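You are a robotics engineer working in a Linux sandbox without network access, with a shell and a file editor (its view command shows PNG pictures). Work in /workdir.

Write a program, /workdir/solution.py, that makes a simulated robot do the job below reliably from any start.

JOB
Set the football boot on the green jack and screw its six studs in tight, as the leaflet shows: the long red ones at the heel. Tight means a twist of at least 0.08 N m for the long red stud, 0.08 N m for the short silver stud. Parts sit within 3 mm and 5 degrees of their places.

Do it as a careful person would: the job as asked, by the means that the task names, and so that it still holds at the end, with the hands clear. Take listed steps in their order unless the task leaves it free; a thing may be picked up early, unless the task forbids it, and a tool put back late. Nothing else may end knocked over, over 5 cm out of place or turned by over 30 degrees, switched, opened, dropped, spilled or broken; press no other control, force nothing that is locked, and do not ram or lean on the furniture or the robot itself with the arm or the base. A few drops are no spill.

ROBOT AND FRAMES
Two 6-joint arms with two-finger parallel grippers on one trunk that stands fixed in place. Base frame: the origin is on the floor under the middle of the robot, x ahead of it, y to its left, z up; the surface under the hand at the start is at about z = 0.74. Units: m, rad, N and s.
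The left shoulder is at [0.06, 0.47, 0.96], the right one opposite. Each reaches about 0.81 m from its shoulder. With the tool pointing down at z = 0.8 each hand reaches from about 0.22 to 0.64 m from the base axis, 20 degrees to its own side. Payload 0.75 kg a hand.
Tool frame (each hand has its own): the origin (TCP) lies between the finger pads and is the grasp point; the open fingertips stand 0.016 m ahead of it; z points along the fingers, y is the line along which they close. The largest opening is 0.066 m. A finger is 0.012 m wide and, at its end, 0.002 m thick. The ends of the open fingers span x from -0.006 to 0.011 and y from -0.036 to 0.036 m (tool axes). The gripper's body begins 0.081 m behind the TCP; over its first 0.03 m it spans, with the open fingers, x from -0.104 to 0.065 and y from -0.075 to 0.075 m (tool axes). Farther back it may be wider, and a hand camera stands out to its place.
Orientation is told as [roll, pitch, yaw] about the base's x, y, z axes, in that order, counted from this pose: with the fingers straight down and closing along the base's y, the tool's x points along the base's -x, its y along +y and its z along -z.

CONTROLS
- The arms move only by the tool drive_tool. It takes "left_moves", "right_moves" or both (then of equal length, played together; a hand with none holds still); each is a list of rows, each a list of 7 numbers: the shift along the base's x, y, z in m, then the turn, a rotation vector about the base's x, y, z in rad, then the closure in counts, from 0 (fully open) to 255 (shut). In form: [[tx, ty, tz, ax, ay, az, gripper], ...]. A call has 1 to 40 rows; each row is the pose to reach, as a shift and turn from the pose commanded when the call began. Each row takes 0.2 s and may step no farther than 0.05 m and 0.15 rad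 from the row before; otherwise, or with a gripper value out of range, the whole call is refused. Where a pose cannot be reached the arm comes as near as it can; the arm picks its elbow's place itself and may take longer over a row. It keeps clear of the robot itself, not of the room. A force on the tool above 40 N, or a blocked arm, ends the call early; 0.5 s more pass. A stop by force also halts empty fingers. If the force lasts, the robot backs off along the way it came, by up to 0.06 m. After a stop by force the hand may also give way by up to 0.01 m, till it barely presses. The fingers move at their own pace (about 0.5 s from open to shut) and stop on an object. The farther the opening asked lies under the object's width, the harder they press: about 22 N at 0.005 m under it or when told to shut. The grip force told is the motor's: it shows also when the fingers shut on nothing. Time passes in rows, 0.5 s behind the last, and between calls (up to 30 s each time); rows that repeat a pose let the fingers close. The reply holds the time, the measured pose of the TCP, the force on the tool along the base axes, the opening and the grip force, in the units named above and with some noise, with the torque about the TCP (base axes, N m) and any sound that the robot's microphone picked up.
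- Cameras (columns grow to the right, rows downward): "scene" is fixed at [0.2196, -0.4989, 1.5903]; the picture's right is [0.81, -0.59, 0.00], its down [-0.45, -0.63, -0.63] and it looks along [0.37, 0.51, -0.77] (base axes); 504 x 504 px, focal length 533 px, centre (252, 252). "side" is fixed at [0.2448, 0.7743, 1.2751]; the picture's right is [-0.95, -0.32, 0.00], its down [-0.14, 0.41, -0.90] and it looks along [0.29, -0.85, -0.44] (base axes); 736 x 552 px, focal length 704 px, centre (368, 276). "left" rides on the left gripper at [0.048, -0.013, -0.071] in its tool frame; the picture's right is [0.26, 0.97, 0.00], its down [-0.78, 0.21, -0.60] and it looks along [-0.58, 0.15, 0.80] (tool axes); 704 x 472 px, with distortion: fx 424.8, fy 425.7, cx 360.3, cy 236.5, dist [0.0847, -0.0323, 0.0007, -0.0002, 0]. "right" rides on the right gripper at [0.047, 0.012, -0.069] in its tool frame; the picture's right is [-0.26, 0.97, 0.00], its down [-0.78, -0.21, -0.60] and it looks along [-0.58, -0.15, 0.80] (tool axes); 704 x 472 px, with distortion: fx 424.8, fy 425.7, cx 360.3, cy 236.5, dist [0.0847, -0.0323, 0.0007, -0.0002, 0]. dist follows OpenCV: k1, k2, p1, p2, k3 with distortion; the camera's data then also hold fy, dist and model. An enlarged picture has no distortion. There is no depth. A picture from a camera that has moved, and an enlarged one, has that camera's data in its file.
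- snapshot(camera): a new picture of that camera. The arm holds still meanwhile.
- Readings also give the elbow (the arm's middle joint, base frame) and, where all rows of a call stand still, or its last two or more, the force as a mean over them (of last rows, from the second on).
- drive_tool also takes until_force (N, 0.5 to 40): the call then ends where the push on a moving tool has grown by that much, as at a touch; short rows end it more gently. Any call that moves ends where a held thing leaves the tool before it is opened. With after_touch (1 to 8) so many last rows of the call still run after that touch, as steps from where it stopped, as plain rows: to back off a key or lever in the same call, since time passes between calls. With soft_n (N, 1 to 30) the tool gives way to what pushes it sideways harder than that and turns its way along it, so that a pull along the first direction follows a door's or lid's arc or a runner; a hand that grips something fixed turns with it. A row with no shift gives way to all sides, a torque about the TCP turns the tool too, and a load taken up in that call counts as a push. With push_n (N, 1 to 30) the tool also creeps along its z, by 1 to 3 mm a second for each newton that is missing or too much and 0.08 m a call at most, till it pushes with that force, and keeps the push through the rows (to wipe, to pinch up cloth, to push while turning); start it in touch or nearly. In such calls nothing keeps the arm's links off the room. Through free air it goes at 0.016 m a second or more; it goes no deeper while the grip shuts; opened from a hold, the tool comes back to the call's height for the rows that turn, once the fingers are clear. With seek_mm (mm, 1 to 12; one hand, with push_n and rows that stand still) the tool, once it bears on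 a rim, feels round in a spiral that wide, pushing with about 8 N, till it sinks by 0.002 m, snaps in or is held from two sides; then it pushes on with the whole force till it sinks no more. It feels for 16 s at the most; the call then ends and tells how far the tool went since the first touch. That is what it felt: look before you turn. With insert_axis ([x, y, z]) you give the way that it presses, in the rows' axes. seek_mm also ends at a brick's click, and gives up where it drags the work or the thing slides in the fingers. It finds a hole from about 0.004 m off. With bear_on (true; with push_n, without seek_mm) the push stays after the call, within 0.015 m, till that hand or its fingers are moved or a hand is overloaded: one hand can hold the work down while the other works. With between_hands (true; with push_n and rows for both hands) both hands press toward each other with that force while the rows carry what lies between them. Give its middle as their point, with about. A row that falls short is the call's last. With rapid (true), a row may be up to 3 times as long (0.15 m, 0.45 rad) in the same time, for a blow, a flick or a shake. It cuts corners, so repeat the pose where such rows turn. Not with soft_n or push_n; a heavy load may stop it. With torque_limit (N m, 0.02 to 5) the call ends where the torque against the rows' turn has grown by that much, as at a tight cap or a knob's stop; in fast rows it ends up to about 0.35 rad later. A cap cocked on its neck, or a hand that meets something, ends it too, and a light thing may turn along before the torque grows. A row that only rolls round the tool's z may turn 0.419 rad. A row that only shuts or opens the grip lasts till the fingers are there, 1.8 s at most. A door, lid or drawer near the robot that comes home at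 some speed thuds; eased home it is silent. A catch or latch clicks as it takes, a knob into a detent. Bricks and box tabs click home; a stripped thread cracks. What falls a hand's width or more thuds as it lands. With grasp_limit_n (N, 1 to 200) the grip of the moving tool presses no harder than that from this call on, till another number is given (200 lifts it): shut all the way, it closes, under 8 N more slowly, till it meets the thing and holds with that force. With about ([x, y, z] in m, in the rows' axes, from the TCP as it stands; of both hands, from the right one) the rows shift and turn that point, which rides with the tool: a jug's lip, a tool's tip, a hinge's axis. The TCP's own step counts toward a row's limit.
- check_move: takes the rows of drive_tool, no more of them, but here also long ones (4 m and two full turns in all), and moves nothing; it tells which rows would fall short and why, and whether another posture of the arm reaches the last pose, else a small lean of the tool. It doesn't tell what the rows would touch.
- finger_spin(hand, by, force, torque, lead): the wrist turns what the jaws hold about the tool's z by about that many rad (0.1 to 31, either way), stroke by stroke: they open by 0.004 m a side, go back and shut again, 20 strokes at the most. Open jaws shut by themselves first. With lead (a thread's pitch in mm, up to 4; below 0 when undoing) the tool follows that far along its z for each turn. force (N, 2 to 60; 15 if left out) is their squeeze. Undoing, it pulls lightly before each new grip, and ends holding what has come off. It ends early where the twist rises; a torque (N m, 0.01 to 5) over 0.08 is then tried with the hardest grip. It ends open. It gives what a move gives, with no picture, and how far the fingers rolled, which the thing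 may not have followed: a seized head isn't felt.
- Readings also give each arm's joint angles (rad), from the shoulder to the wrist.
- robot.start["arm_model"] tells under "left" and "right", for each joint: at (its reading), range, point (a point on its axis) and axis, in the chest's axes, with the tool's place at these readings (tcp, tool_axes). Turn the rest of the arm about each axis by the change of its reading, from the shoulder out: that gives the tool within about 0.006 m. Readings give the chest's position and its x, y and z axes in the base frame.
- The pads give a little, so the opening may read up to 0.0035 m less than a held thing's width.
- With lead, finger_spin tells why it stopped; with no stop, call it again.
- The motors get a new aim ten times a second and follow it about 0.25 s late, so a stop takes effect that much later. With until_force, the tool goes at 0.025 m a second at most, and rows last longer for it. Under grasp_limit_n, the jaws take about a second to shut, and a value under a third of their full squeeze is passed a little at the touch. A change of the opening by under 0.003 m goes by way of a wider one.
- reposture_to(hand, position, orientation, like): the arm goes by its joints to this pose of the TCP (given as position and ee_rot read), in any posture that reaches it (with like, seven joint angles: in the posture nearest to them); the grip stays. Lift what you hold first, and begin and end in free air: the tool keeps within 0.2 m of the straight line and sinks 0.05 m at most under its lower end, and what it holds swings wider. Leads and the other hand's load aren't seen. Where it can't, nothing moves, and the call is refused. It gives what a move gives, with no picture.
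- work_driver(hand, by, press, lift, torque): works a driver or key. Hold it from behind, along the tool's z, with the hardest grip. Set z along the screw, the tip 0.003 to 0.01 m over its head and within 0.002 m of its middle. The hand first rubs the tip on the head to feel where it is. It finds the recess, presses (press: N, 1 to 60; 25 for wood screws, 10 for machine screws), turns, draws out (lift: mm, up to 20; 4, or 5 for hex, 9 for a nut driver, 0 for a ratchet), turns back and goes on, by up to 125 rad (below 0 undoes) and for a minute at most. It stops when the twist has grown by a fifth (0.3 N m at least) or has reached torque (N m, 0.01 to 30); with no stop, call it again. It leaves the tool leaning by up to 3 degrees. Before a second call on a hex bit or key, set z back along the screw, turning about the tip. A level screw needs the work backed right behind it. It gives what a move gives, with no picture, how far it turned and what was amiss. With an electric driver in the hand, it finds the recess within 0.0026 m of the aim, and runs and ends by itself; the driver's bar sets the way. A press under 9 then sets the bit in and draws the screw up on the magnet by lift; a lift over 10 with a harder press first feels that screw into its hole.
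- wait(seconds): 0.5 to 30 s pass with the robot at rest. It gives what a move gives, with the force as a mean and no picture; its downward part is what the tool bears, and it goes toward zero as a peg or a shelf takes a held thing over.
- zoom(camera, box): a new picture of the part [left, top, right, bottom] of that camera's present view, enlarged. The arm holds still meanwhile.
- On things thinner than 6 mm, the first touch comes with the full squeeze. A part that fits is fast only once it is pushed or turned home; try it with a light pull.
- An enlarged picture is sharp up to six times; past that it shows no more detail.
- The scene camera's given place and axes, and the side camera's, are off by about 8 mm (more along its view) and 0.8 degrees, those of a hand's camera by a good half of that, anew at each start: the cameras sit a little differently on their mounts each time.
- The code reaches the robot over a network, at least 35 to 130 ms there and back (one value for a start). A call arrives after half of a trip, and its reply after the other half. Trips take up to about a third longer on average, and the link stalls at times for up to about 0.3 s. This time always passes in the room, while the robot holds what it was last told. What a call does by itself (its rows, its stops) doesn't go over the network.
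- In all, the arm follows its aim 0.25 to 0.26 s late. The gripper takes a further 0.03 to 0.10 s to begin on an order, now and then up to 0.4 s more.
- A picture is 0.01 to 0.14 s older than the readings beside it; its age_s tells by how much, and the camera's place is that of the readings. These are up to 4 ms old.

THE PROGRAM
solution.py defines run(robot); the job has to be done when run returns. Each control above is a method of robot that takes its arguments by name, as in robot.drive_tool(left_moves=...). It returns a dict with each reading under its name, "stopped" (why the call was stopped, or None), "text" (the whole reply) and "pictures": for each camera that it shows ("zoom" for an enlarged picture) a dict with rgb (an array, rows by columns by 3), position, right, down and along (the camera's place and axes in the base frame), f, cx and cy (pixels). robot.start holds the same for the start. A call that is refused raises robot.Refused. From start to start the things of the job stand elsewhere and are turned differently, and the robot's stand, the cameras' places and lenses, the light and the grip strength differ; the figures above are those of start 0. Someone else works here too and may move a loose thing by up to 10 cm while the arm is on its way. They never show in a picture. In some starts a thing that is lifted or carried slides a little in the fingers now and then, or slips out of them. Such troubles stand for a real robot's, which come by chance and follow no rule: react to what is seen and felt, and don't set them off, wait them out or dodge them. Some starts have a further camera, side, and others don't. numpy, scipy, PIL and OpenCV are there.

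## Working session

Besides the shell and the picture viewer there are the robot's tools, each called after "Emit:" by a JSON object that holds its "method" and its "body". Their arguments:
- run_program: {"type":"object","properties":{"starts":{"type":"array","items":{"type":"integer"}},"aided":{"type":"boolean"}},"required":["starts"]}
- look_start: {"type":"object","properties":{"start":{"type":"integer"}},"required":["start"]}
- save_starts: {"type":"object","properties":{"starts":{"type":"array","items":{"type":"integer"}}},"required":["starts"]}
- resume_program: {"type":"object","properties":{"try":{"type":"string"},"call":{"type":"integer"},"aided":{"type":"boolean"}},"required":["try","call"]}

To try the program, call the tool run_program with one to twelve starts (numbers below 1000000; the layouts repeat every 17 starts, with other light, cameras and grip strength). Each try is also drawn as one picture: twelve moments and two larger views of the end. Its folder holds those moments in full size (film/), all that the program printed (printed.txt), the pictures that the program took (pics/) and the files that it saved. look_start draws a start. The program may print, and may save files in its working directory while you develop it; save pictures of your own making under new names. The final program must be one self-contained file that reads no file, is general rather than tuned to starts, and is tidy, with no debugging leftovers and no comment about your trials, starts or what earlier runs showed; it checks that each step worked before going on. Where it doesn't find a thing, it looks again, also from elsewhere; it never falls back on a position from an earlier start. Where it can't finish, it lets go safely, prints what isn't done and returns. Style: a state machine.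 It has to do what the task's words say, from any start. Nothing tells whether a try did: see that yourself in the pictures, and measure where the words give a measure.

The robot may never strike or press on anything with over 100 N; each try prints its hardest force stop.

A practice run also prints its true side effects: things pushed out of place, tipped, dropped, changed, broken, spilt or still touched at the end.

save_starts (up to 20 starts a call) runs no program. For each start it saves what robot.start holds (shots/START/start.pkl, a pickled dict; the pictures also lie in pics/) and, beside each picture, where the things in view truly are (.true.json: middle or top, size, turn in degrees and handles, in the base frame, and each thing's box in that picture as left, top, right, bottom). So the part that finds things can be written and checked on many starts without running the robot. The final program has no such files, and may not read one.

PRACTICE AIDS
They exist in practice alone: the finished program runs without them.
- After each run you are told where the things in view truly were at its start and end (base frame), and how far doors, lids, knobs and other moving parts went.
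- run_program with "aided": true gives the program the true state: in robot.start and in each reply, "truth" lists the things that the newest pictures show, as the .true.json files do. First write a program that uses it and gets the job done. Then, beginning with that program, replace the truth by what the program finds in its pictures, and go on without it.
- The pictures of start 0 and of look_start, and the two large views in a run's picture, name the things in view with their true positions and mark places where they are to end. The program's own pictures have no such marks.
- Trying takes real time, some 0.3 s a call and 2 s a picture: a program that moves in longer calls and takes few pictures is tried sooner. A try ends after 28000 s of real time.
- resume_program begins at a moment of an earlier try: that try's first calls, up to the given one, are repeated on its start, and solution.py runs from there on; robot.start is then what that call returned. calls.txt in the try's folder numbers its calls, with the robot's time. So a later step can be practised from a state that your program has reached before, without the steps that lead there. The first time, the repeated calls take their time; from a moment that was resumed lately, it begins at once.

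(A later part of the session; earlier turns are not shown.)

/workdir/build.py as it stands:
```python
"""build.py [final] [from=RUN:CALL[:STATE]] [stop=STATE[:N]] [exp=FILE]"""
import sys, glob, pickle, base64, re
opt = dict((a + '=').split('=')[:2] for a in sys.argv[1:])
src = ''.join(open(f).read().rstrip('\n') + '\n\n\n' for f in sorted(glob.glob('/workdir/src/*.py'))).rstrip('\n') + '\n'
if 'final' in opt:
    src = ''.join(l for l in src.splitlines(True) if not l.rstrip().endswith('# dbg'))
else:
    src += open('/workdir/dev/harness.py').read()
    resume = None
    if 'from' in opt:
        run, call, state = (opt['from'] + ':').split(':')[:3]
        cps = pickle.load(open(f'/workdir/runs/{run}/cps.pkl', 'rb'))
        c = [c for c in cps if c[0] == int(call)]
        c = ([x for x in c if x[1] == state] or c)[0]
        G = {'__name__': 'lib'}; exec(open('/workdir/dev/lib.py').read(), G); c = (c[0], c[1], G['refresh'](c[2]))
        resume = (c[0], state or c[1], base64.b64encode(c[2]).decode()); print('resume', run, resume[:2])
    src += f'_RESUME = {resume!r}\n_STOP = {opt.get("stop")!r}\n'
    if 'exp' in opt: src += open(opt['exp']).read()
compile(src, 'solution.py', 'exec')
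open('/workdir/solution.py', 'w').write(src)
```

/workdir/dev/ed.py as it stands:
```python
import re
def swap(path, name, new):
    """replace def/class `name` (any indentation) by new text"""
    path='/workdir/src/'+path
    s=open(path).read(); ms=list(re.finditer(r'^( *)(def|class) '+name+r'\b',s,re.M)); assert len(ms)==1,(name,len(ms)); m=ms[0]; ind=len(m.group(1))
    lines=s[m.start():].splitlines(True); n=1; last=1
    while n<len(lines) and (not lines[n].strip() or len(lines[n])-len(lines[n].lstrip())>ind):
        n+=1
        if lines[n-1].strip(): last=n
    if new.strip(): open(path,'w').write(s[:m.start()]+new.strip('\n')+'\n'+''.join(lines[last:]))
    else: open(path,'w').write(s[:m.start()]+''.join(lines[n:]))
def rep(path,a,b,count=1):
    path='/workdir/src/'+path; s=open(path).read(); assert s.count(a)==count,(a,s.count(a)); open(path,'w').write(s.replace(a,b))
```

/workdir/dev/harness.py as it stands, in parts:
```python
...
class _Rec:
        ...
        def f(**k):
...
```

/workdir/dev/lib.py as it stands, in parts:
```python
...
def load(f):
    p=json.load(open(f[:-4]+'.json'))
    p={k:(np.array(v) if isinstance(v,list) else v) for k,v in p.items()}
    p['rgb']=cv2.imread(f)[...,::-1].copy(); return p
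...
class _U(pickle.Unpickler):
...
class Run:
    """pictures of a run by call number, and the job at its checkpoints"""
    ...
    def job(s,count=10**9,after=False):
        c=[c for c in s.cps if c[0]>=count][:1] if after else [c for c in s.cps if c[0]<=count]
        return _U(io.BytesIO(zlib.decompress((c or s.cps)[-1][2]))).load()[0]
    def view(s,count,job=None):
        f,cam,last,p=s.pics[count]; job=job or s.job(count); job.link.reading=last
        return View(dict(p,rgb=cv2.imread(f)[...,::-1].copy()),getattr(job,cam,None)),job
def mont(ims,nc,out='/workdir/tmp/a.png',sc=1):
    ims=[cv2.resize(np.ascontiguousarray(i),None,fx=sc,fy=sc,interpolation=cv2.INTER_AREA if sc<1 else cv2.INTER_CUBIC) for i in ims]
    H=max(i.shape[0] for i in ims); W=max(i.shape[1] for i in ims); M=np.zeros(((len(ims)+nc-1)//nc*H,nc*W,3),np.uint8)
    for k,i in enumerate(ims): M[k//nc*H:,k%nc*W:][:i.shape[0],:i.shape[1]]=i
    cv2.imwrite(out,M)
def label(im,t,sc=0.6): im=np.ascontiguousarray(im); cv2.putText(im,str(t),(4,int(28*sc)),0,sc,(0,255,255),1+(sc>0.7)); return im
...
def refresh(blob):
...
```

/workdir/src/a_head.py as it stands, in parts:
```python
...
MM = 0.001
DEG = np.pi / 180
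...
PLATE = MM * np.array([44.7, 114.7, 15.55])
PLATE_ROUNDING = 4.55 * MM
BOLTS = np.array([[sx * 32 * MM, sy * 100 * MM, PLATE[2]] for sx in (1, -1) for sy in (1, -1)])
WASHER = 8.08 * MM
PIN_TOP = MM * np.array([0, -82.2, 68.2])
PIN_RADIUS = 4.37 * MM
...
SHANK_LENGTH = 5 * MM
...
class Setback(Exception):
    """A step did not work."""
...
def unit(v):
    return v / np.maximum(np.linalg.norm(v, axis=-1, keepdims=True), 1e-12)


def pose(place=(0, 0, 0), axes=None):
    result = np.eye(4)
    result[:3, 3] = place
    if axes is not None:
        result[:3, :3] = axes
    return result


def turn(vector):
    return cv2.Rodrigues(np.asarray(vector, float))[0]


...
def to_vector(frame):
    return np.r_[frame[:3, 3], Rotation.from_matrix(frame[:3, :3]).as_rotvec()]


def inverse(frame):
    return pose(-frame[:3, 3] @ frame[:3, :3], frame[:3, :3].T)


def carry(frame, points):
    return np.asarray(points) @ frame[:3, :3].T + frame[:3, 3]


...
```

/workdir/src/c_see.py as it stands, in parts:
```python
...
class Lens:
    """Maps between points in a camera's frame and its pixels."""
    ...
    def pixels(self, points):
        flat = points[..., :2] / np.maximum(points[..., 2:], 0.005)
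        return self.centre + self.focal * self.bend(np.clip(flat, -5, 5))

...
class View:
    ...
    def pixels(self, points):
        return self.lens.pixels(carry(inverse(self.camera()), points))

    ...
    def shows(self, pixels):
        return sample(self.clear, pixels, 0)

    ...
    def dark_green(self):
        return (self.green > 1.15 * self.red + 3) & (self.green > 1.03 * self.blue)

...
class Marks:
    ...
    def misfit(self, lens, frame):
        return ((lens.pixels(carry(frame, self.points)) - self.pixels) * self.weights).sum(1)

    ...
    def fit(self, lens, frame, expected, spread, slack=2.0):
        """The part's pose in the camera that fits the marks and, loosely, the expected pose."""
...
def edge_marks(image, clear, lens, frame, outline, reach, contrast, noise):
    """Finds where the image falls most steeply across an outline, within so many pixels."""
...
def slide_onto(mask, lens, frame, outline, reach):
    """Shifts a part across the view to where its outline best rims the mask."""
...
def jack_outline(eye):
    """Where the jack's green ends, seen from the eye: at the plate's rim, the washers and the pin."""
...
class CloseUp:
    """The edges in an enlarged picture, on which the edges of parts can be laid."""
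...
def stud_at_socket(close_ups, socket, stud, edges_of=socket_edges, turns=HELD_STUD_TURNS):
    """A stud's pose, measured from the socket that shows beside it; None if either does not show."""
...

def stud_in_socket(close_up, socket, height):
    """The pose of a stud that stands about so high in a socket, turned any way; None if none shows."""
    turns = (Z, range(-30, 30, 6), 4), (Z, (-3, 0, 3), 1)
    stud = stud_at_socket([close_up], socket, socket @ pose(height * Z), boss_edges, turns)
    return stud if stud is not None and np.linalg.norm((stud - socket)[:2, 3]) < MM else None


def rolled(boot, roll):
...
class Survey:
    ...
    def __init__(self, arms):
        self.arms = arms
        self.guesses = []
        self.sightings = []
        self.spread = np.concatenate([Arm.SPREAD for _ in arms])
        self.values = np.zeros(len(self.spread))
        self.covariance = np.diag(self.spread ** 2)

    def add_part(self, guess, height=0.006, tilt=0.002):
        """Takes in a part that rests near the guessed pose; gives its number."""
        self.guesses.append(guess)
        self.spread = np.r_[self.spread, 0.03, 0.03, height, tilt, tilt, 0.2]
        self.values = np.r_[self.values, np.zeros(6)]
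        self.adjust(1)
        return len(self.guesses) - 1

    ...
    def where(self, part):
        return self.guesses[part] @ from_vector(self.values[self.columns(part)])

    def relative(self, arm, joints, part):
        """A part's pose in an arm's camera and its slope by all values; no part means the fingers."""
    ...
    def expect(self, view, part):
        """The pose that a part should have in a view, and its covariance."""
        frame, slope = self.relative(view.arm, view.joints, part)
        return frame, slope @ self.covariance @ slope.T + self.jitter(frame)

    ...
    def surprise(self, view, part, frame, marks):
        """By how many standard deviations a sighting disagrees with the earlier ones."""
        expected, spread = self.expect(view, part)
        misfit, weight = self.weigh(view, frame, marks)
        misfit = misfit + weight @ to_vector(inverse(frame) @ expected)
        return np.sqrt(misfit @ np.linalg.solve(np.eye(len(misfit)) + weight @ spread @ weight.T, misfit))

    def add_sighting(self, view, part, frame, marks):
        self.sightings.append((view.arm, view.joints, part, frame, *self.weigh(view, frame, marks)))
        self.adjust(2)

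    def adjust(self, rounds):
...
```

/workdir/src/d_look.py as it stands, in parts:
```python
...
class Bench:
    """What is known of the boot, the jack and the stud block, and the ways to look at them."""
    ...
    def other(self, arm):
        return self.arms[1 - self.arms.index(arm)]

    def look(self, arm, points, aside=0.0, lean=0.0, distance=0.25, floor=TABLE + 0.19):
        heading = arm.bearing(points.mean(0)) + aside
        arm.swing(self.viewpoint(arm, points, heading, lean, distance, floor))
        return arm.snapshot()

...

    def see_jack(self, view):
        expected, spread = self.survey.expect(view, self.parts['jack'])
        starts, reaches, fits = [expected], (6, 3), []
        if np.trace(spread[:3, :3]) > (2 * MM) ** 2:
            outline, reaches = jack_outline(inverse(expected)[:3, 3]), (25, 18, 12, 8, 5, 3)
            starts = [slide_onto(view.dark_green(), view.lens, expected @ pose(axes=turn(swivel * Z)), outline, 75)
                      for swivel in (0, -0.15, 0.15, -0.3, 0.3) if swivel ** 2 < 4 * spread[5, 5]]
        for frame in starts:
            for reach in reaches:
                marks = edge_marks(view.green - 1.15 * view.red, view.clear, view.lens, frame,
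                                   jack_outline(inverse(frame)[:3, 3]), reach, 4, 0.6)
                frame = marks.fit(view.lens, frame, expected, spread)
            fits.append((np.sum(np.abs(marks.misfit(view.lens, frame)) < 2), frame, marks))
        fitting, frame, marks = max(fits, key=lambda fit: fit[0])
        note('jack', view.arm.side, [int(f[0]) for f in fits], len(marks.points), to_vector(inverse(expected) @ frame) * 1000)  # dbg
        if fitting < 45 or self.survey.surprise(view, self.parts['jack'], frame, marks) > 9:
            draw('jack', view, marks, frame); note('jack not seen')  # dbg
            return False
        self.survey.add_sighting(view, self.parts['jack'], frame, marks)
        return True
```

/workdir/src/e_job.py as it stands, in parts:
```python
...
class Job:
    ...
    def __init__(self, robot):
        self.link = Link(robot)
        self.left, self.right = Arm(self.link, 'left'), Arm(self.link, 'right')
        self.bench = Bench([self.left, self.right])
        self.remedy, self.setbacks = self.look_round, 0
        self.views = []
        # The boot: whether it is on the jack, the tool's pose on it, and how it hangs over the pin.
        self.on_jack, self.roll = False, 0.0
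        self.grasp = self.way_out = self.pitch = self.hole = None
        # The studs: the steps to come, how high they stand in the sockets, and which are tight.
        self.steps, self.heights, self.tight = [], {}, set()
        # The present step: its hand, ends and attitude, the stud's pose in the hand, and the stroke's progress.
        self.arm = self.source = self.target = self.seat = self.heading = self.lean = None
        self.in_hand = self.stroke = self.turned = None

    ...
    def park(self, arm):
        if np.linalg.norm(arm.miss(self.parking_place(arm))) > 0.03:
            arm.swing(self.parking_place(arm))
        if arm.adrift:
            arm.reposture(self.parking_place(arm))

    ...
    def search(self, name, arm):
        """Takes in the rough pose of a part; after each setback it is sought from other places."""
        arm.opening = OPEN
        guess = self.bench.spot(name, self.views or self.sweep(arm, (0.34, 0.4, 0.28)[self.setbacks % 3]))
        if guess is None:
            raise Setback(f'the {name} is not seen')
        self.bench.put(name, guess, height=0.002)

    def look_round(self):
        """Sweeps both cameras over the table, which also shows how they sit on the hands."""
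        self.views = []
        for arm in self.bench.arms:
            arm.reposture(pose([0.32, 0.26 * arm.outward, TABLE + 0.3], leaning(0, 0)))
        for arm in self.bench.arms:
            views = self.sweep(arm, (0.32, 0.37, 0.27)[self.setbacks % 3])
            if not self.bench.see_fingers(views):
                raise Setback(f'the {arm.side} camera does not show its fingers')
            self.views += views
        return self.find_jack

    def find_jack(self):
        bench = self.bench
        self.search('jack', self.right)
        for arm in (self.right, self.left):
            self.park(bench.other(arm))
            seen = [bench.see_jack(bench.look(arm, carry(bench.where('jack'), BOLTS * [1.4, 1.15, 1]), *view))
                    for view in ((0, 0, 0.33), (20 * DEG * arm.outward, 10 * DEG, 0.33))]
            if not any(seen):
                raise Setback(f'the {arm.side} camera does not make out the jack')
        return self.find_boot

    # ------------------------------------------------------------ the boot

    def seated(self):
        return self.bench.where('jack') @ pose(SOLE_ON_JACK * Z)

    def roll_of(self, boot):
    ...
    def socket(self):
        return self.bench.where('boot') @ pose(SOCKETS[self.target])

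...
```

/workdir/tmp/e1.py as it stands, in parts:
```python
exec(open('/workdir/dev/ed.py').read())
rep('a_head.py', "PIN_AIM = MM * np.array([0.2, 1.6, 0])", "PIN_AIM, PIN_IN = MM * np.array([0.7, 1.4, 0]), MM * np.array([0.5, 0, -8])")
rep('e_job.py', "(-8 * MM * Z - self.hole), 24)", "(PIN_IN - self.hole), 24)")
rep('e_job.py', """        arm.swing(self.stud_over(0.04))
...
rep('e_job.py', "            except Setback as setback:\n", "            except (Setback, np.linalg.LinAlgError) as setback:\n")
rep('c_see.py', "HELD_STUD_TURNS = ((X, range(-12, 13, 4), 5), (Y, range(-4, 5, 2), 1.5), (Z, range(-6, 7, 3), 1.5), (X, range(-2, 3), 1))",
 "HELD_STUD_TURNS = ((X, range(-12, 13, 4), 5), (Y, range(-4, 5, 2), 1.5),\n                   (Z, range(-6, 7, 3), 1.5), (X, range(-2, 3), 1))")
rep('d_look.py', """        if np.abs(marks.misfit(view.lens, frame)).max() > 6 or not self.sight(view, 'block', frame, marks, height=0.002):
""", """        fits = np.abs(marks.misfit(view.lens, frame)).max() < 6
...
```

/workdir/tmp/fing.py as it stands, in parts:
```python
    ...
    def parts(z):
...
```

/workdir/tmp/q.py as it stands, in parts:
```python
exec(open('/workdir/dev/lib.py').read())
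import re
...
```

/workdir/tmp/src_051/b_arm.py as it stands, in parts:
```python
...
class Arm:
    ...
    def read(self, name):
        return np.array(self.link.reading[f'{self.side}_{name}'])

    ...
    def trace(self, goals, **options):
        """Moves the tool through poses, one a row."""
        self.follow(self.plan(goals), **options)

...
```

View /workdir/tmp/a.png

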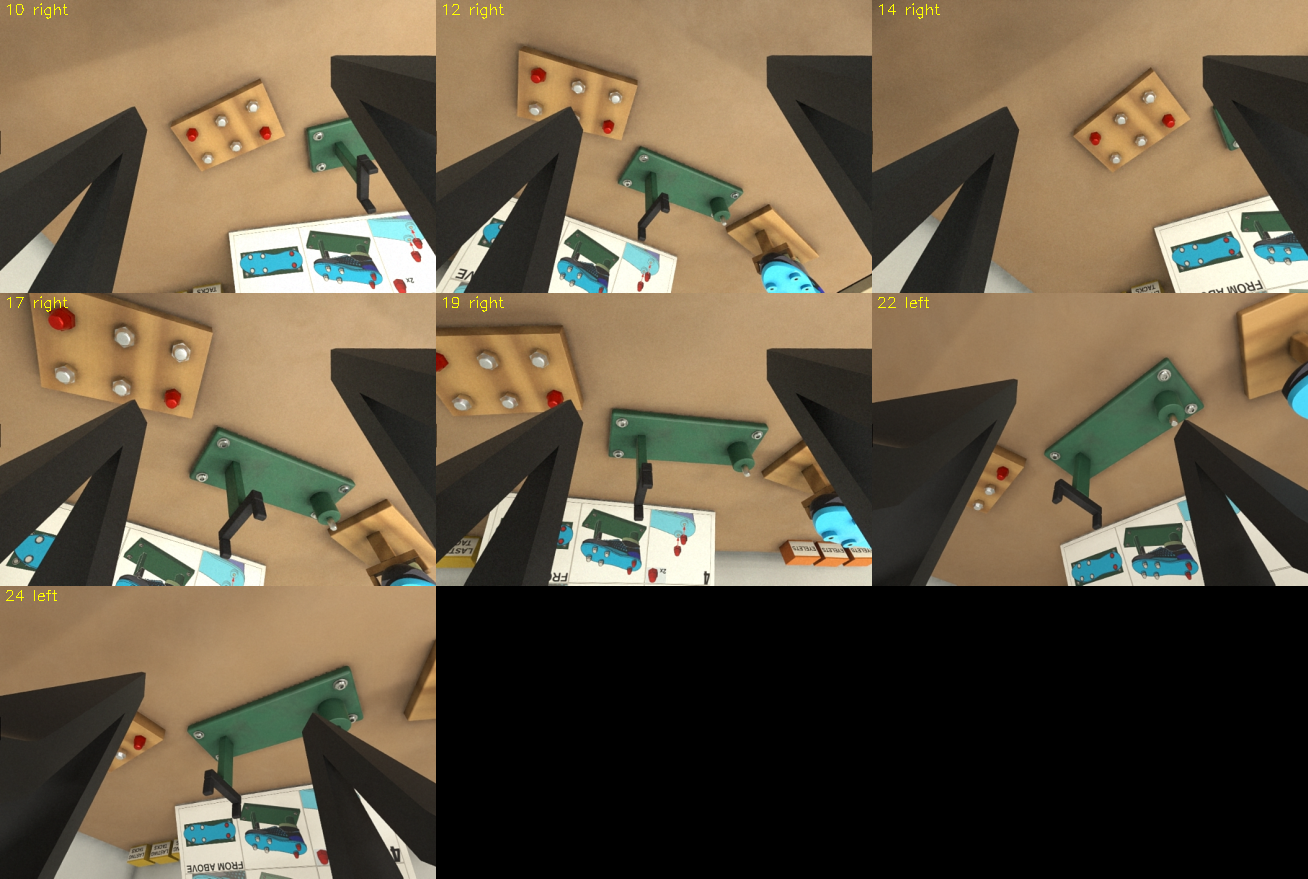

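```bash
cd /workdir && cat > tmp/j1.py <<'EOF'
exec(open('/workdir/dev/lib.py').read())
R=Run('052_start52'); J=R.job(14)
J.views=[R.view(c,J)[0] for c in (4,6,8,10,12,14)]
J.search('jack',J.right)
v,_=R.view(17,J); B=J.bench
expected, spread = B.survey.expect(v, B.parts['jack'])
outline=jack_outline(inverse(expected)[:3,3]); ims=[]
frame=slide_onto(v.dark_green(), v.lens, expected@pose(axes=turn(0.15*Z)), outline, 75)
for reach in (25,18,12,8,5,3):
    marks = edge_marks(v.green - 1.15 * v.red, v.clear, v.lens, frame, jack_outline(inverse(frame)[:3, 3]), reach, 4, 0.6)
    frame = marks.fit(v.lens, frame, expected, spread)
    im=cv2.resize(v.rgb.astype(np.uint8)[...,::-1],None,fx=2,fy=2)
    for a in marks.pixels: cv2.circle(im,tuple((2*a).astype(int).tolist()),2,(0,0,255),-1)
    for b in v.lens.pixels(carry(frame,jack_outline(inverse(frame)[:3,3])[0])): cv2.circle(im,tuple((2*b).astype(int).tolist()),1,(0,255,255),-1)
    ims.append(label(im[400:830,580:1200],reach)); print(reach,len(marks.points),np.sum(np.abs(marks.misfit(v.lens,frame))<2),to_vector(inverse(expected)@frame)*1000)
mont([ims[k] for k in (0,2,3,5)],2)
EOF
python tmp/j1.py; for d in runs/04[67]_* runs/052_*; do echo -n "$(basename $d): "; sed -n '/= find_jack/,/= find_boot/p' $d/notes.txt | grep -E " jack " | grep -v spot | sed -E 's/.*jack (left|right) (\[[^]]*\]) ([0-9]+).*/\2\/\3/; s/.*not seen/NOT/' | tr '\n' ' '; echo; done
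```

```text
spot jack 1.1841429014848306 [ 0.56 -0.06  0.76  0.    0.    0.13]
25 52 17 [ 10.84 -21.05   6.46  94.    15.32 -48.31]
18 59 38 [ -1.64 -25.36   3.47  16.74  -6.35 -83.79]
12 62 42 [ -0.67 -24.75   5.31  13.34 -20.4  -88.75]
8 53 43 [ -0.25 -24.67   5.69  12.42 -24.22 -87.48]
5 53 43 [ -0.24 -24.68   5.67  12.59 -25.32 -87.22]
3 52 46 [ -0.25 -24.64   5.62  13.93 -25.12 -87.92]
046_start34: [69, 42, 42, 28, 30]/70 [64]/68 [81]/81 [61]/66 
046_start37: [28, 43, 15, 65, 16]/69 [69]/69 [70]/71 [63]/66 
046_start39: [64, 40, 15, 64, 18]/66 [65]/66 [78]/78 [63]/65 
046_start40: [62, 63, 63, 16, 62]/66 [68]/70 [70]/71 [71]/71 
046_start43: [61, 61, 61, 61, 61]/68 [68]/71 [78]/78 [67]/70 
046_start45: [75, 38, 75, 20, 35]/76 [64]/70 [70]/72 [67]/70 
046_start48: [39, 39, 63, 40, 14]/66 [68]/68 [80]/80 [68]/70 
046_start49: [67, 67, 44, 17, 67]/67 [67]/72 [79]/80 [64]/67 
046_start5: [44, 44, 61, 65, 21]/66 [61]/61 [68]/70 [63]/66 
046_start50: [67, 67, 67, 67, 13]/68 [72]/74 [78]/79 [64]/67 
046_start53: [66, 42, 66, 16, 66]/66 [65]/70 [70]/71 [43]/46 NOT 
046_start55: [67, 67, 12, 67, 20]/69 [64]/68 [70]/72 [63]/67 
047_start1005: [70, 70, 70, 17, 70]/71 [60]/65 [69]/71 [64]/66 
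047_start110: [40, 39, 52, 32, 36]/53 [65]/67 [78]/78 [63]/67 
047_start123460: [74, 75, 75, 19, 51]/76 [69]/70 [69]/71 [67]/69 
047_start20013: [66, 66, 21, 67, 15]/68 [64]/70 [76]/77 [63]/63 
047_start315: [64, 61, 64, 63, 21]/65 [65]/65 [79]/80 [67]/69 
047_start4331: [19, 68, 24, 68, 13]/70 [63]/68 [78]/78 [63]/67 
047_start61: [69, 69, 69, 68, 13]/70 [64]/68 [69]/71 [71]/71 
047_start63: [76, 76, 76, 19, 16]/77 [63]/69 [78]/78 [50]/54 
047_start65: [37, 37, 61, 37, 18]/66 [70]/71 [80]/80 [64]/67 
047_start69: [41, 40, 40, 40, 20]/52 NOT [65, 65, 65, 65, 18]/67 [70]/71 [63]/66 
047_start75: [73, 73, 17, 73, 19]/75 [72]/73 [78]/78 [64]/68 
047_start777766: [77, 48, 50, 16, 77]/80 [70]/72 [78]/78 [65]/67 
052_start2025: [77, 76, 76, 17, 26]/77 [65]/70 [67]/69 [62]/65 
052_start31000: [70, 70, 70, 70, 19]/72 [65]/67 [79]/79 [64]/68 
052_start52: [44, 45, 46, 45, 15]/52 [55]/67 NOT [72]/73 [59]/59 
052_start555555: [73, 12, 73, 22, 72]/75 [68]/68 [64]/66 [49]/53 
052_start68: [62, 22, 19, 62, 13]/63 [72]/73 [69]/69 [63]/66 
052_start71: [68, 68, 67, 68, 14]/71 [65]/67 [80]/80 [65]/66 
052_start72: [18, 65, 23, 65, 19]/67 [72]/74 [70]/73 [66]/69 
052_start73: [62, 62, 64, 62, 13]/67 [68]/71 [69]/71 [63]/66 
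052_start83: [73, 10, 73, 21, 72]/74 [71]/73 [61]/61 [68]/69 
052_start84: [64, 64, 64, 64, 17]/67 [63]/66 [70]/72 [62]/66 
052_start9101: [73, 44, 73, 19, 23]/75 [69]/71 [68]/71 [59]/59 
052_start99: [37, 38, 36, 37, 17]/52 NOT [62, 62, 25, 62, 10]/67 [70]/71 [64]/67 
```

View /workdir/tmp/a.png

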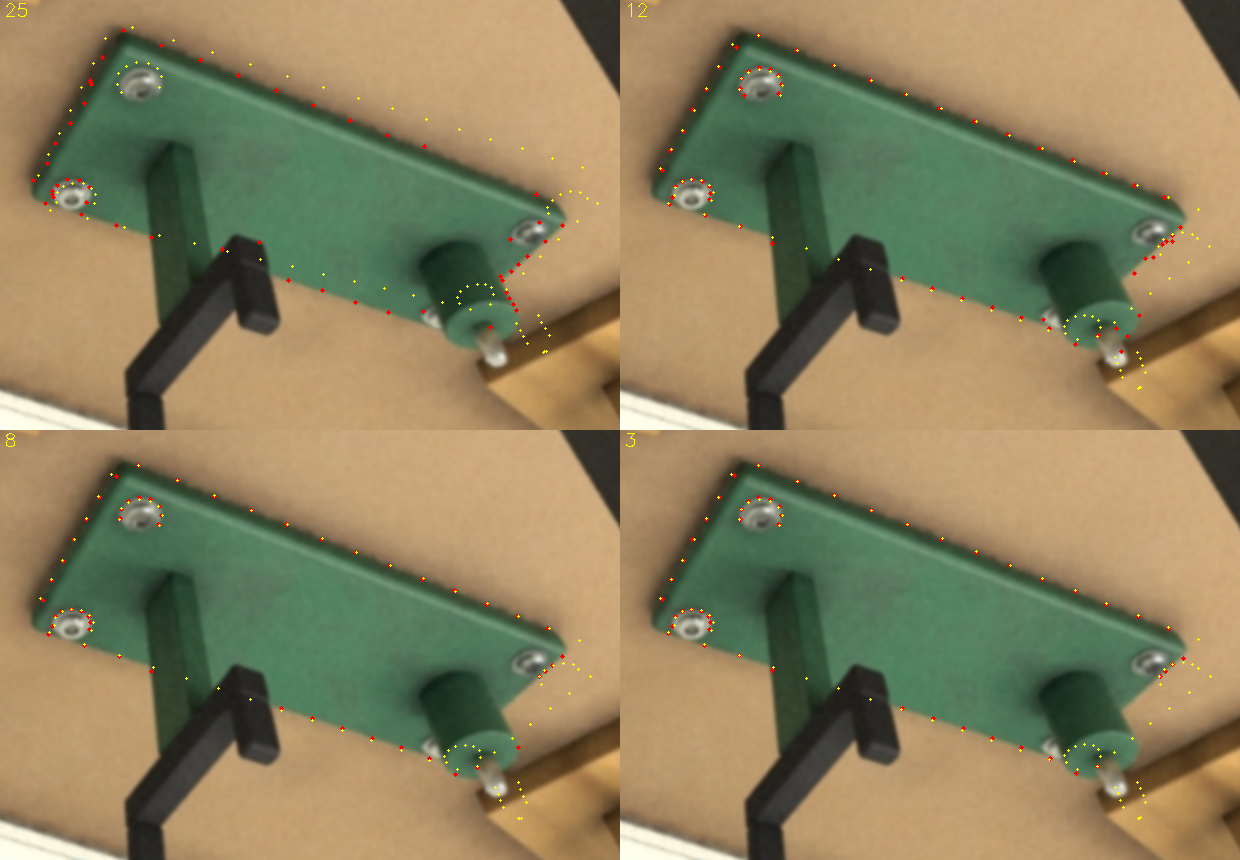

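```bash
cd /workdir && cat > tmp/j2.py <<'EOF'
exec(open('/workdir/dev/lib.py').read())
def note(*a): pass
from multiprocessing import Pool
def one(d):
    try:
        R=Run(os.path.basename(d))
        if R.cps[1][1]!='find_jack' or R.cps[1][0]!=14 or R.cps[2][0]!=24: return None
        J=_U(io.BytesIO(zlib.decompress(refresh(R.cps[1][2])))).load()[0]
        cs=sorted(c for c in R.pics if c<=24 and R.pics[c][1] in('left','right'))
        if len(cs)!=10: return None
        J.views=[R.view(c,J)[0] for c in cs[:6]]
        J.search('jack',J.right); v,_=R.view(cs[6],J); B=J.bench
        e,s=B.survey.expect(v,B.parts['jack'])
        K=R.job(); K.link.reading=J.link.reading
        good=K.bench.survey.relative(K.right,v.joints,K.bench.parts['jack'])[0]
        return os.path.basename(d),dict(img=(v.green-1.15*v.red),clear=v.clear,mask=v.dark_green(),lens=v.lens.__dict__,e=e,s=s,good=good)
    except Exception as x: print(d,repr(x))
with Pool(6) as p: D=[r for r in p.map(one,sorted(glob.glob('/workdir/runs/0[345]*'))) if r]
print(len(D)); pickle.dump(D,open('/workdir/tmp/jack_first.pkl','wb'))
EOF
python tmp/j2.py 2>&1 | tail -5
cat > tmp/j3.py <<'EOF'
exec(open('/workdir/dev/lib.py').read())
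from multiprocessing import Pool
D=pickle.load(open('/workdir/tmp/jack_first.pkl','rb'))
def refine(d,lens,frame,e,plan):
    for reach,slack,n in plan:
        o=jack_outline(inverse(frame)[:3,3])[:,:n]
        marks=edge_marks(d['img'],d['clear'],lens,frame,o,reach,4,0.6*slack)
        frame=marks.fit(lens,frame,e,d['s'])
    return int(np.sum(np.abs(marks.misfit(lens,frame))<2)),frame,marks
N=None
PL={'old':[(r,1,N) for r in (25,18,12,8,5,3)],
    'noise':[(r,max(r/5,1),N) for r in (25,18,12,8,5,3)],
    'noise3':[(r,max(r/3,1),N) for r in (25,18,12,8,5,3)],
    'rim':[(25,1,42),(25,1,42),(18,1,42),(8,1,N),(5,1,N),(3,1,N)],
    'rimnoise':[(25,5,42),(25,5,42),(18,3,42),(8,1.6,N),(5,1,N),(3,1,N)],
    'rimnoise2':[(r,r/3,42 if r>10 else N) for r in (30,25,18,12,6,3)],
    }
def one(x):
    name,d=x; lens=Lens.__new__(Lens); lens.__dict__=d['lens']; e=d['e']; o=jack_outline(inverse(e)[:3,3])
    starts=[slide_onto(d['mask'],lens,e@pose(axes=turn(w*Z)),o,75) for w in (0,-.15,.15,-.3,.3)]
    return [[refine(d,lens,f,e,pl)[0] for f in starts] for pl in PL.values()]
with Pool(6) as p: A=np.array(p.map(one,D))
best=A.max((1,2))
for k,n in enumerate(PL): print(n,'per start good %.2f'%np.mean(A[:,k]>=best[:,None]-6),'cases missed',[(D[i][0],int(A[i,k].max()),int(best[i])) for i in np.flatnonzero(A[:,k].max(1)<best-6)], 'good-count hist',np.bincount((A[:,k]>=best[:,None]-6).sum(1)))
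print(np.sort(best)[:12])
EOF
OMP_NUM_THREADS=1 python tmp/j3.py
```

```text
/workdir/runs/050_start20013 IndexError('list index out of range')
/workdir/runs/032_start0 IndexError('list index out of range')
/workdir/runs/042_start7 IndexError('list index out of range')
/workdir/runs/043_start7 IndexError('list index out of range')
78
old per start good 0.51 cases missed [('047_start69', 41, 61), ('052_start52', 46, 65), ('052_start99', 38, 62)] good-count hist [ 3  8 23 31 12  1]
noise per start good 0.49 cases missed [('033_start1', 44, 63), ('046_start5', 50, 66), ('046_start53', 42, 66), ('047_start69', 41, 61), ('052_start52', 46, 65)] good-count hist [ 5  9 20 34  8  2]
noise3 per start good 0.48 cases missed [('033_start1', 44, 63), ('037_start12', 42, 64), ('044_start47', 43, 65), ('046_start53', 44, 66), ('047_start65', 38, 61), ('047_start69', 41, 61), ('047_start777766', 46, 77), ('052_start52', 45, 65)] good-count hist [ 8  6 21 35  7  1]
rim per start good 0.95 cases missed [] good-count hist [ 0  0  0  1 17 60]
rimnoise per start good 0.96 cases missed [] good-count hist [ 0  0  0  0 16 62]
rimnoise2 per start good 0.96 cases missed [] good-count hist [ 0  0  0  0 14 64]
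[53 61 61 61 62 62 63 63 63 64 64 64]
```

```bash
cd /workdir && cat > tmp/e2.py <<'EOF'
exec(open('/workdir/dev/ed.py').read())
swap('c_see.py','jack_outline','''
def plate_outline(eye):
    """The rim of the jack's plate, seen from the eye."""
    rows, radius = [], PLATE_ROUNDING
    for outward, count in ((X, 14), (-X, 14), (Y, 7), (-Y, 7)):
        along = np.cross(Z, outward)
        core = outward * (PLATE - radius)
        core = core + Z * (radius if (eye - core) @ outward > radius else PLATE[2] - radius)
        normal = unit(np.cross(along, eye - core))
        normal *= np.sign(normal @ outward)
        half = np.abs(along) @ PLATE - 8 * MM
        rows += [(core + radius * normal + s * along, along, normal) for s in np.linspace(-half, half, count)]
    return np.moveaxis(rows, 1, 0)


def jack_outline(eye):
    """Where the jack's green ends, seen from the eye: at the plate's rim, the washers and the pin."""
    rows = []
    for bolt in BOLTS:
        for angle in np.arange(12) * 30 * DEG:
            spoke = turn(angle * Z)[:, 0]
            facing = spoke @ unit(eye - bolt)
            if facing > -0.35:
                rows.append((bolt + WASHER * spoke + MM * Z * (facing < 0), np.cross(Z, spoke), -spoke))
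    across = unit(np.cross(Z, eye - PIN_TOP))
    if unit(eye - PIN_TOP)[2] < 0.93:
        rows += [(PIN_TOP + side * PIN_RADIUS * across - depth * MM * Z, Z, -side * across)
                 for side in (1, -1) for depth in (4, 7, 10, 13)]
    up = unit(np.cross(eye - PIN_TOP, across))
    crown = PIN_TOP + np.cross(Z, across) * (PIN_RADIUS - 2 * MM) + 2 * MM * (up - Z)
    rows += [(crown + s * MM * across, across, -up) for s in (-0.5, 0, 0.5)]
    return np.hstack([plate_outline(eye), np.moveaxis(rows, 1, 0)])
''')
swap('d_look.py','see_jack','''
    def see_jack(self, view):
        """Adds a sighting of the jack if its outline shows; from a rough pose, the plate is fitted first."""
        expected, spread = self.survey.expect(view, self.parts['jack'])
        starts, reaches, fits = [expected], (6, 3), []
        if np.trace(spread[:3, :3]) > (2 * MM) ** 2:
            outline, reaches = jack_outline(inverse(expected)[:3, 3]), (25, 25, 18, 8, 5, 3)
            starts = [slide_onto(view.dark_green(), view.lens, expected @ pose(axes=turn(swivel * Z)), outline, 75)
                      for swivel in (0, -0.15, 0.15, -0.3, 0.3) if swivel ** 2 < 4 * spread[5, 5]]
        for frame in starts:
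            for reach in reaches:
                outline = (plate_outline if reach > 10 else jack_outline)(inverse(frame)[:3, 3])
                marks = edge_marks(view.green - 1.15 * view.red, view.clear, view.lens, frame, outline, reach, 4, 0.6)
                frame = marks.fit(view.lens, frame, expected, spread)
            fits.append((np.sum(np.abs(marks.misfit(view.lens, frame)) < 2), frame, marks))
        fitting, frame, marks = max(fits, key=lambda fit: fit[0])
        note('jack', view.arm.side, [int(f[0]) for f in fits], len(marks.points), 'surprise %.1f' % (self.survey.surprise(view, self.parts['jack'], frame, marks) if fitting > 10 else 0), to_vector(inverse(expected) @ frame) * 1000)  # dbg
        if fitting < 45 or self.survey.surprise(view, self.parts['jack'], frame, marks) > 9:
            note('jack not seen')  # dbg
            return False
        self.survey.add_sighting(view, self.parts['jack'], frame, marks)
        return True
''')
swap('e_job.py','find_jack','''
    def find_jack(self):
        """Looks at the jack until each camera has two sightings that agree."""
        bench = self.bench
        self.search('jack', self.right)
        for arm in (self.right, self.left):
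            self.park(bench.other(arm))
            seen = 0
            for aside, lean in ((0, 0), (20, 10), (-15, 5), (10, 20)):
                corners = carry(bench.where('jack'), BOLTS * [1.4, 1.15, 1])
                if seen < 2:
                    seen += bench.see_jack(bench.look(arm, corners, aside * DEG * arm.outward, lean * DEG, 0.33))
            if seen < 2:
                raise Setback(f'the {arm.side} camera does not make out the jack')
        return self.find_boot
''')
rep('e_job.py','''        self.bench = Bench([self.left, self.right])
        self.remedy, self.setbacks = self.look_round, 0
        self.views = []
''','''        self.remedy, self.setbacks = self.look_round, 0
        self.bench = self.views = None
''')
rep('e_job.py','''how they sit on the hands."""
        self.views = []
''','''how they sit on the hands."""
        self.bench, self.views = Bench([self.left, self.right]), []
''')
rep('c_see.py','''        self.covariance = np.diag(self.spread ** 2)
''','''        self.adjust(1)
''')
EOF
python tmp/e2.py; python dev/pin.py 052; python dev/touch.py 052; grep -B12 -A2 "SETBACK the stud is not seen" runs/052_start73/notes.txt | sed -E 's/ +/ /g' | cut -c1-200
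```

```text
14 1
[ 0.78  1.38  6.14 24.71 25.05 -0.24  0.89 -7.66 36.   35.54]
[ 0.39  0.5   0.98 40.04 20.44  1.72  1.05  2.24 42.18 20.82]
[  0.15   0.53   3.75 -44.47  -0.71  -3.97  -0.52 -12.64 -14.76  10.53]
[  1.58   2.25   7.33  89.83  60.62   1.32   4.23  -4.61 122.14  72.88]
[[ 0.85  1.03  4.79 68.06 60.99 -0.91  0.73 -1.42 70.66 72.  ]]
2025 {} [(4.0, 831, 'carry_stud')] [('carry_stud', (21, 93)), ('set_stud', (31, 1019)), ('lower_boot', (83, 60)), ('watch_boot', (102, 43))]
31000 {} [(1.8, 840, 'carry_stud')] [('carry_stud', (21, 270)), ('set_stud', (33, 102)), ('lower_boot', (83, 60)), ('watch_boot', (103, 44))]
52 {} [(1.4, 99, 'reach_for_boot')] [('lower_boot', (57, 72)), ('align_boot', (57, 155)), ('watch_boot', (64, 51)), ('check_boot', (91, 73))]
555555 {} [(2.2, 279, 'start_thread')] [('carry_stud', (24, 93)), ('set_stud', (30, 833)), ('watch_boot', (76, 46)), ('lower_boot', (78, 59))]
68 {} [(2.1, 282, 'carry_stud')] [('carry_stud', (24, 870)), ('set_stud', (31, 879)), ('lower_boot', (79, 59)), ('watch_boot', (92, 43))]
71 {} [(2.1, 899, 'carry_stud')] [('carry_stud', (23, 279)), ('set_stud', (31, 879)), ('watch_boot', (80, 47)), ('lower_boot', (83, 68))]
72 {} [(2.3, 925, 'carry_stud')] [('carry_stud', (20, 269)), ('set_stud', (29, 936)), ('lower_boot', (76, 58)), ('watch_boot', (89, 43))]
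73 {} [(2.3, 681, 'carry_stud')] [('carry_stud', (18, 91)), ('set_stud', (39, 487)), ('watch_boot', (134, 47)), ('lower_boot', (141, 58))]
83 {} [(2.8, 856, 'carry_stud')] [('carry_stud', (21, 271)), ('set_stud', (28, 461)), ('lower_boot', (84, 60)), ('watch_boot', (106, 44))]
84 {} [(2.1, 454, 'carry_stud')] [('carry_stud', (17, 275)), ('set_stud', (26, 869)), ('lower_boot', (76, 60)), ('watch_boot', (98, 44))]
9101 {} [(1.7, 853, 'carry_stud')] [('set_stud', (24, 1068)), ('carry_stud', (26, 1060)), ('watch_boot', (82, 47)), ('lower_boot', (86, 59))]
99 {} [(2.1, 463, 'carry_stud')] [('carry_stud', (23, 868)), ('set_stud', (27, 880)), ('lower_boot', (83, 63)), ('watch_boot', (93, 45))]
719 1645s tip [-0.51 -0.16 -3.04] tilt [-0.36 -0.14] in hand [5.65 0.71 3.39]
721 1651s ===== leave_stud
724 1660s ===== begin_step
724 1660s face left 3 3 heading -11 lean 52 stroke 60
724 1660s ===== come_round_stud
727 1668s detail boot left score 0.23 surprise 1.1 [0.4 0.08]
728 1671s arrived [-1.22 -1.44 -0.22] allowance [-0.96 -1.65 -0.69]
729 1674s arrived [ 0.76 0.11 -0.61] allowance [-0.58 -1.6 -0.99]
730 1674s detail boot left score 0.41 surprise 1.1 [0.32 0.24]
731 1677s arrived [-0.37 0.13 -0.38] allowance [-0.87 -1.49 -1.29]
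732 1677s socket 0.46 [ 0.16 -0.08]
732 1677s stud [0.12] [ 1. -3. 0. 0.]
732 1677s SETBACK the stud is not seen in its socket
732 1677s []
732 1677s []
--
737 1690s roll 0.0 score 0.33 [ 8 9 13 17 16 17 26 32 27 19 18 18 15 12 10]
738 1695s ===== begin_step
738 1695s face left 3 3 heading -11 lean 52 stroke 60
738 1695s ===== come_round_stud
741 1702s detail boot left score 0.38 surprise 1.2 [0.4 0.16]
742 1705s arrived [-0.7 0.16 1.5 ] allowance [-1.43 -1.37 -0.09]
743 1708s arrived [-0.24 -0.04 -0.25] allowance [-1.55 -1.39 -0.22]
744 1708s detail boot left score 0.40 surprise 0.8 [0.24 0.16]
745 1712s arrived [ 0.81 0.22 -0.1 ] allowance [-0.91 -1.21 -0.3 ]
746 1715s arrived [-0.27 0.07 -0.12] allowance [-1.04 -1.18 -0.36]
747 1715s socket 0.48 [ 0.24 -0.08]
747 1715s stud [0.13] [ 1. -3. 0. 0.]
747 1715s SETBACK the stud is not seen in its socket
747 1715s []
747 1715s []
```

```bash
cd /workdir; sed -n '/^747 /,$p' runs/052_start73/notes.txt | head -30 | sed -E 's/ +/ /g' | cut -c1-200; cat dev/ov.py; for s in 71 72 9101; do grep -B6 "SETBACK the stud" runs/052_start$s/notes.txt | sed -E 's/ +/ /g' | cut -c1-160; done; python dev/ov.py 052_start73 4 0.8 728-770
```

```text
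747 1715s socket 0.48 [ 0.24 -0.08]
747 1715s stud [0.13] [ 1. -3. 0. 0.]
747 1715s SETBACK the stud is not seen in its socket
747 1715s []
747 1715s []
747 1715s ===== recover_stud
750 1723s ===== inspect_boot
752 1728s roll 0.0 score 0.32 [11 11 13 17 16 19 27 31 25 20 19 19 16 14 12]
753 1733s ===== begin_step
753 1733s face left 3 3 heading -11 lean 52 stroke 60
753 1733s ===== come_round_stud
756 1740s detail boot left score 0.40 surprise 0.5 [ 0.16 -0.08]
757 1744s arrived [ 0.29 -0.51 -0.2 ] allowance [-0.81 -1.59 -0.51]
758 1744s detail boot left score 0.40 surprise 0.9 [ 0.24 -0.24]
759 1747s arrived [0.24 0.5 0.43] allowance [-0.62 -1.19 -0.17]
760 1747s socket 0.47 [0.16 0.08]
760 1747s stud [0.41] [ 1. -4. 0.06 0.03]
760 1747s height [-0.59 -0.3 -0.06] expected 4.20 off [0.16 0.08]
760 1747s ===== pass_stud_on
761 1748s face left 3 1 heading -3 lean 52 stroke 60
763 1752s ===== carry_stud
768 1770s arrived [1.18 0.36 0.46] allowance [ 0.33 -0.9 0.19]
768 1770s ===== set_stud
770 1770s socket 0.50 [-0.24 0.24]
770 1770s socket 0.50 [-1.29 0.08]
770 1770s stud [0.44 0.35] [ 0. -1. 0. 1. 0.14 0.05]
770 1770s tip [-1.36 -0.46 6.28] tilt [ 0.04 -0.14] in hand [ 9.2 -0.1 5.89]
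771 1773s arrived [0.43 0.04 0.49] allowance [ 0.68 -0.87 0.58]
774 1776s socket 0.45 [-0.4 0.48]
774 1776s socket 0.45 [-1.35 0.16]
"""ov.py RUN ncols scale [a-b]: overlays -> tmp/a.png"""
exec(open('/workdir/dev/lib.py').read())
lo,hi=map(int,(sys.argv[4] if len(sys.argv)>4 else '0-99999').split('-'))
fs=[f for f in sorted(glob.glob('/workdir/runs/'+sys.argv[1]+'/ov_*.jpg')) if lo<=int(f.split('ov_')[1][:4])<=hi]
mont([label(cv2.imread(f),f.split('ov_')[1][:-4],0.9) for f in fs],int(sys.argv[2]),sc=float(sys.argv[3])); print(len(fs))
609 1372s step 16 [ 0.19 -0.12 0.31] 33.0
610 1373s ===== check_stud
612 1379s arrived [-0.23 0.09 0.27] allowance [-1.48 -0.42 0.9 ]
615 1383s socket 0.28 [-2.76 -1.79]
615 1383s stud [0.21] [-3. 5. -0.03 0.01]
615 1383s height [ 0.54 -0.31 -0.66] expected 0.00 off [-2.74 -1.77]
615 1383s SETBACK the stud does not show down on its socket
604 1351s arrived [ 0.47 -0.76 1.33] allowance [0.7 0.9 1.68]
605 1354s arrived [ 0.43 -0.5 -0.07] allowance [0.92 0.65 1.64]
606 1358s arrived [-0.67 0.71 0.32] allowance [0.58 1.01 1.8 ]
609 1361s socket 0.26 [-1.39 -2.78]
609 1361s stud [0.23] [ 3. -3. -0.05 0.03]
609 1361s height [ 0.25 -0.16 -0.68] expected 0.00 off [-1.37 -2.74]
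609 1361s SETBACK the stud does not show down on its socket
--
832 1880s step 15.8 [ 0.13 -0.02 0.3 ] 32.9
833 1881s ===== check_stud
835 1887s arrived [ 0.11 1.12 -0.46] allowance [1.84 1.7 0.96]
836 1890s arrived [-0.12 -0.5 -0.16] allowance [1.78 1.45 0.88]
839 1894s socket 0.31 [-1.64 -6.46]
839 1894s stud [0.23] [ 0. 0. 0.1 -0.06]
839 1894s SETBACK the stud is not seen in its socket
245 522s arrived [ 0.24 -0.65 0.66] allowance [ 2.63 0.03 -0.64]
246 525s arrived [ 0.54 0.85 -0.29] allowance [ 2.9 0.46 -0.79]
247 528s arrived [-0.52 -0.37 -0.12] allowance [ 2.64 0.27 -0.84]
248 531s arrived [-0.17 0.26 0.16] allowance [ 2.55 0.4 -0.76]
251 534s socket 0.37 [-3.09 -6.67]
251 534s stud [0.22] [ 0. 0. -0.15 0.07]
251 534s SETBACK the stud is not seen in its socket
5
```

View /workdir/tmp/a.png

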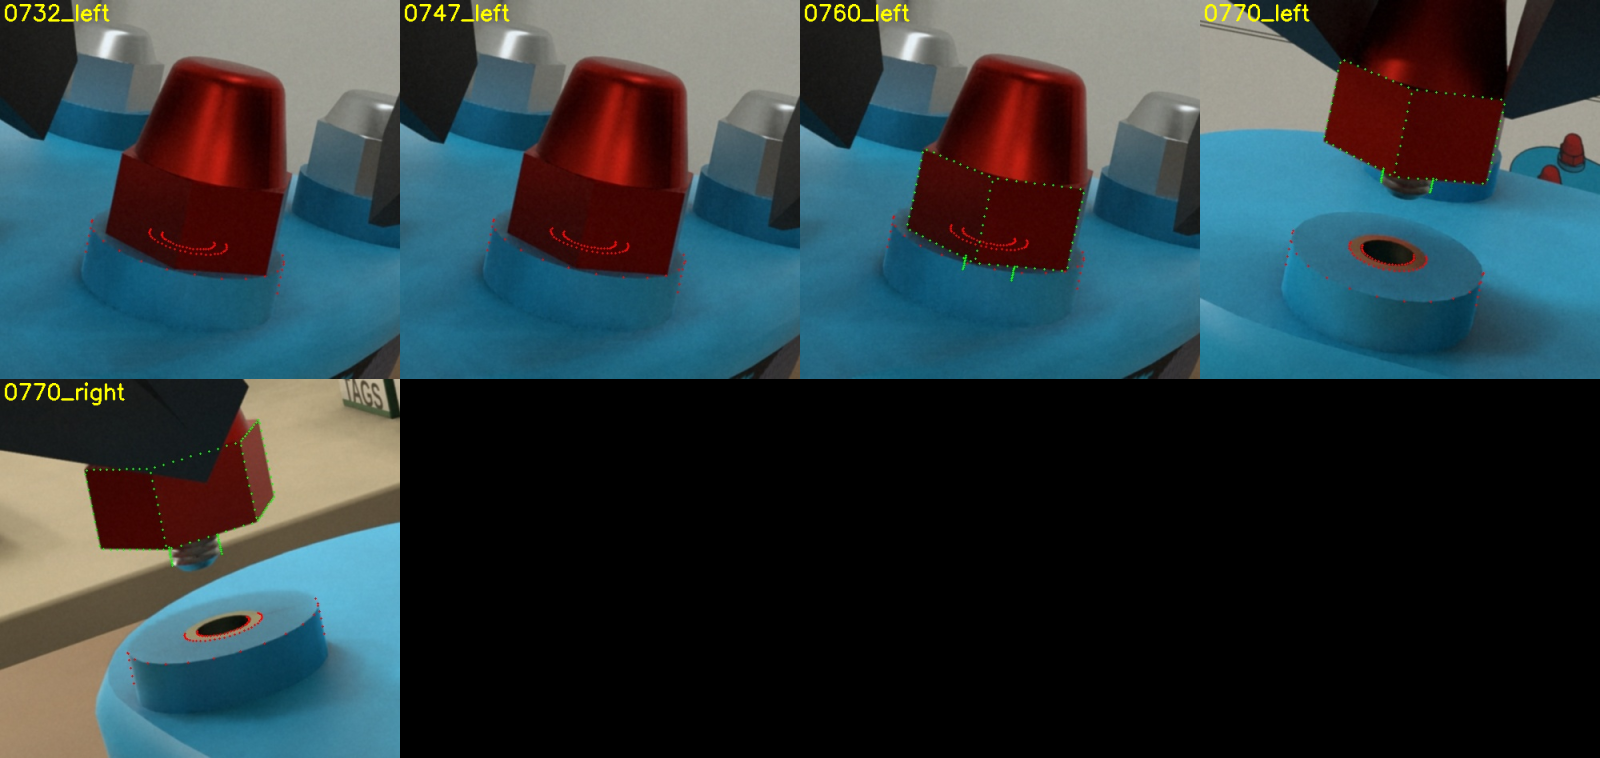

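```bash
cd /workdir && cat > tmp/s1.py <<'EOF'
exec(open('/workdir/dev/lib.py').read())
import re
LOG=[]
def note(*a): LOG.append(a)
from multiprocessing import Pool
def one(d):
    R=Run(os.path.basename(d)); out=[]
    L=open(d+'/notes.txt').read().splitlines()
    for l in L:
        m=re.match(r'(\d+) \d+s stud \[\s*([-\d.]+)\]',l)
        if not m: continue
        c=int(m.group(1)); cp=[x for x in R.cps if x[0]<c][-1]
        if cp[1] not in('come_round_stud','start_thread'): continue
        J=_U(io.BytesIO(zlib.decompress(cp[2]))).load()[0]; v,_=R.view(c,J); h=J.heights.get(J.target,4.07e-3); row=[]
        for start in (h,min(h,2.5e-3)):
            s=stud_in_socket(CloseUp(v),J.socket(),start); row+=[np.nan if s is None else (s-J.socket())[2,3]*1000, LOG[-1][1][0]]
        out.append((os.path.basename(d),c,h*1000,*row))
    return out
with Pool(6) as p: A=sum(p.map(one,sorted(glob.glob('/workdir/runs/04[67]_*')+glob.glob('/workdir/runs/052_*'))),[])
print(len(A))
for a in A:
    if not abs(a[3]-a[5])<0.25 or abs(a[3]-a[2])>1: print(a[0],a[1],np.round(a[2:],2))
print(np.percentile([a[6] for a in A],[0,1,5,50]))
EOF
OMP_NUM_THREADS=1 python tmp/s1.py
```

```text
251
046_start39 677 [4.2  0.1  0.23 0.11 0.4 ]
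046_start39 740 [4.2  0.2  0.25 0.14 0.43]
046_start43 276 [-3.15  0.02  0.43  0.02  0.43]
046_start5 702 [4.2   nan 0.23 0.14 0.4 ]
046_start5 770 [4.2  0.12 0.45 0.07 0.45]
052_start73 675 [4.2  0.22 0.21 0.21 0.38]
052_start73 732 [ 4.2    nan  0.11 -0.01  0.41]
052_start73 747 [ 4.2    nan  0.13 -0.02  0.41]
052_start73 760 [ 4.2    nan  0.12 -0.01  0.41]
[0.3  0.34 0.35 0.42]
```

```bash
cd /workdir && cat > tmp/e3.py <<'EOF'
exec(open('/workdir/dev/ed.py').read())
swap('c_see.py','stud_in_socket','''
def stud_in_socket(close_up, socket, height):
    """The pose of a stud that stands at most about so high in a socket, turned any way; None if none shows."""
    guess = socket @ pose(np.clip(height, 0, SHANK_LENGTH / 2) * Z)
    stud = stud_at_socket([close_up], socket, guess, boss_edges, ((Z, range(-30, 30, 6), 4), (Z, (-3, 0, 3), 1)))
    return stud if stud is not None and np.linalg.norm((stud - socket)[:2, 3]) < MM else None
''')
EOF
python tmp/e3.py; python build.py stop=plan_studs
```

```text
(no output)
```

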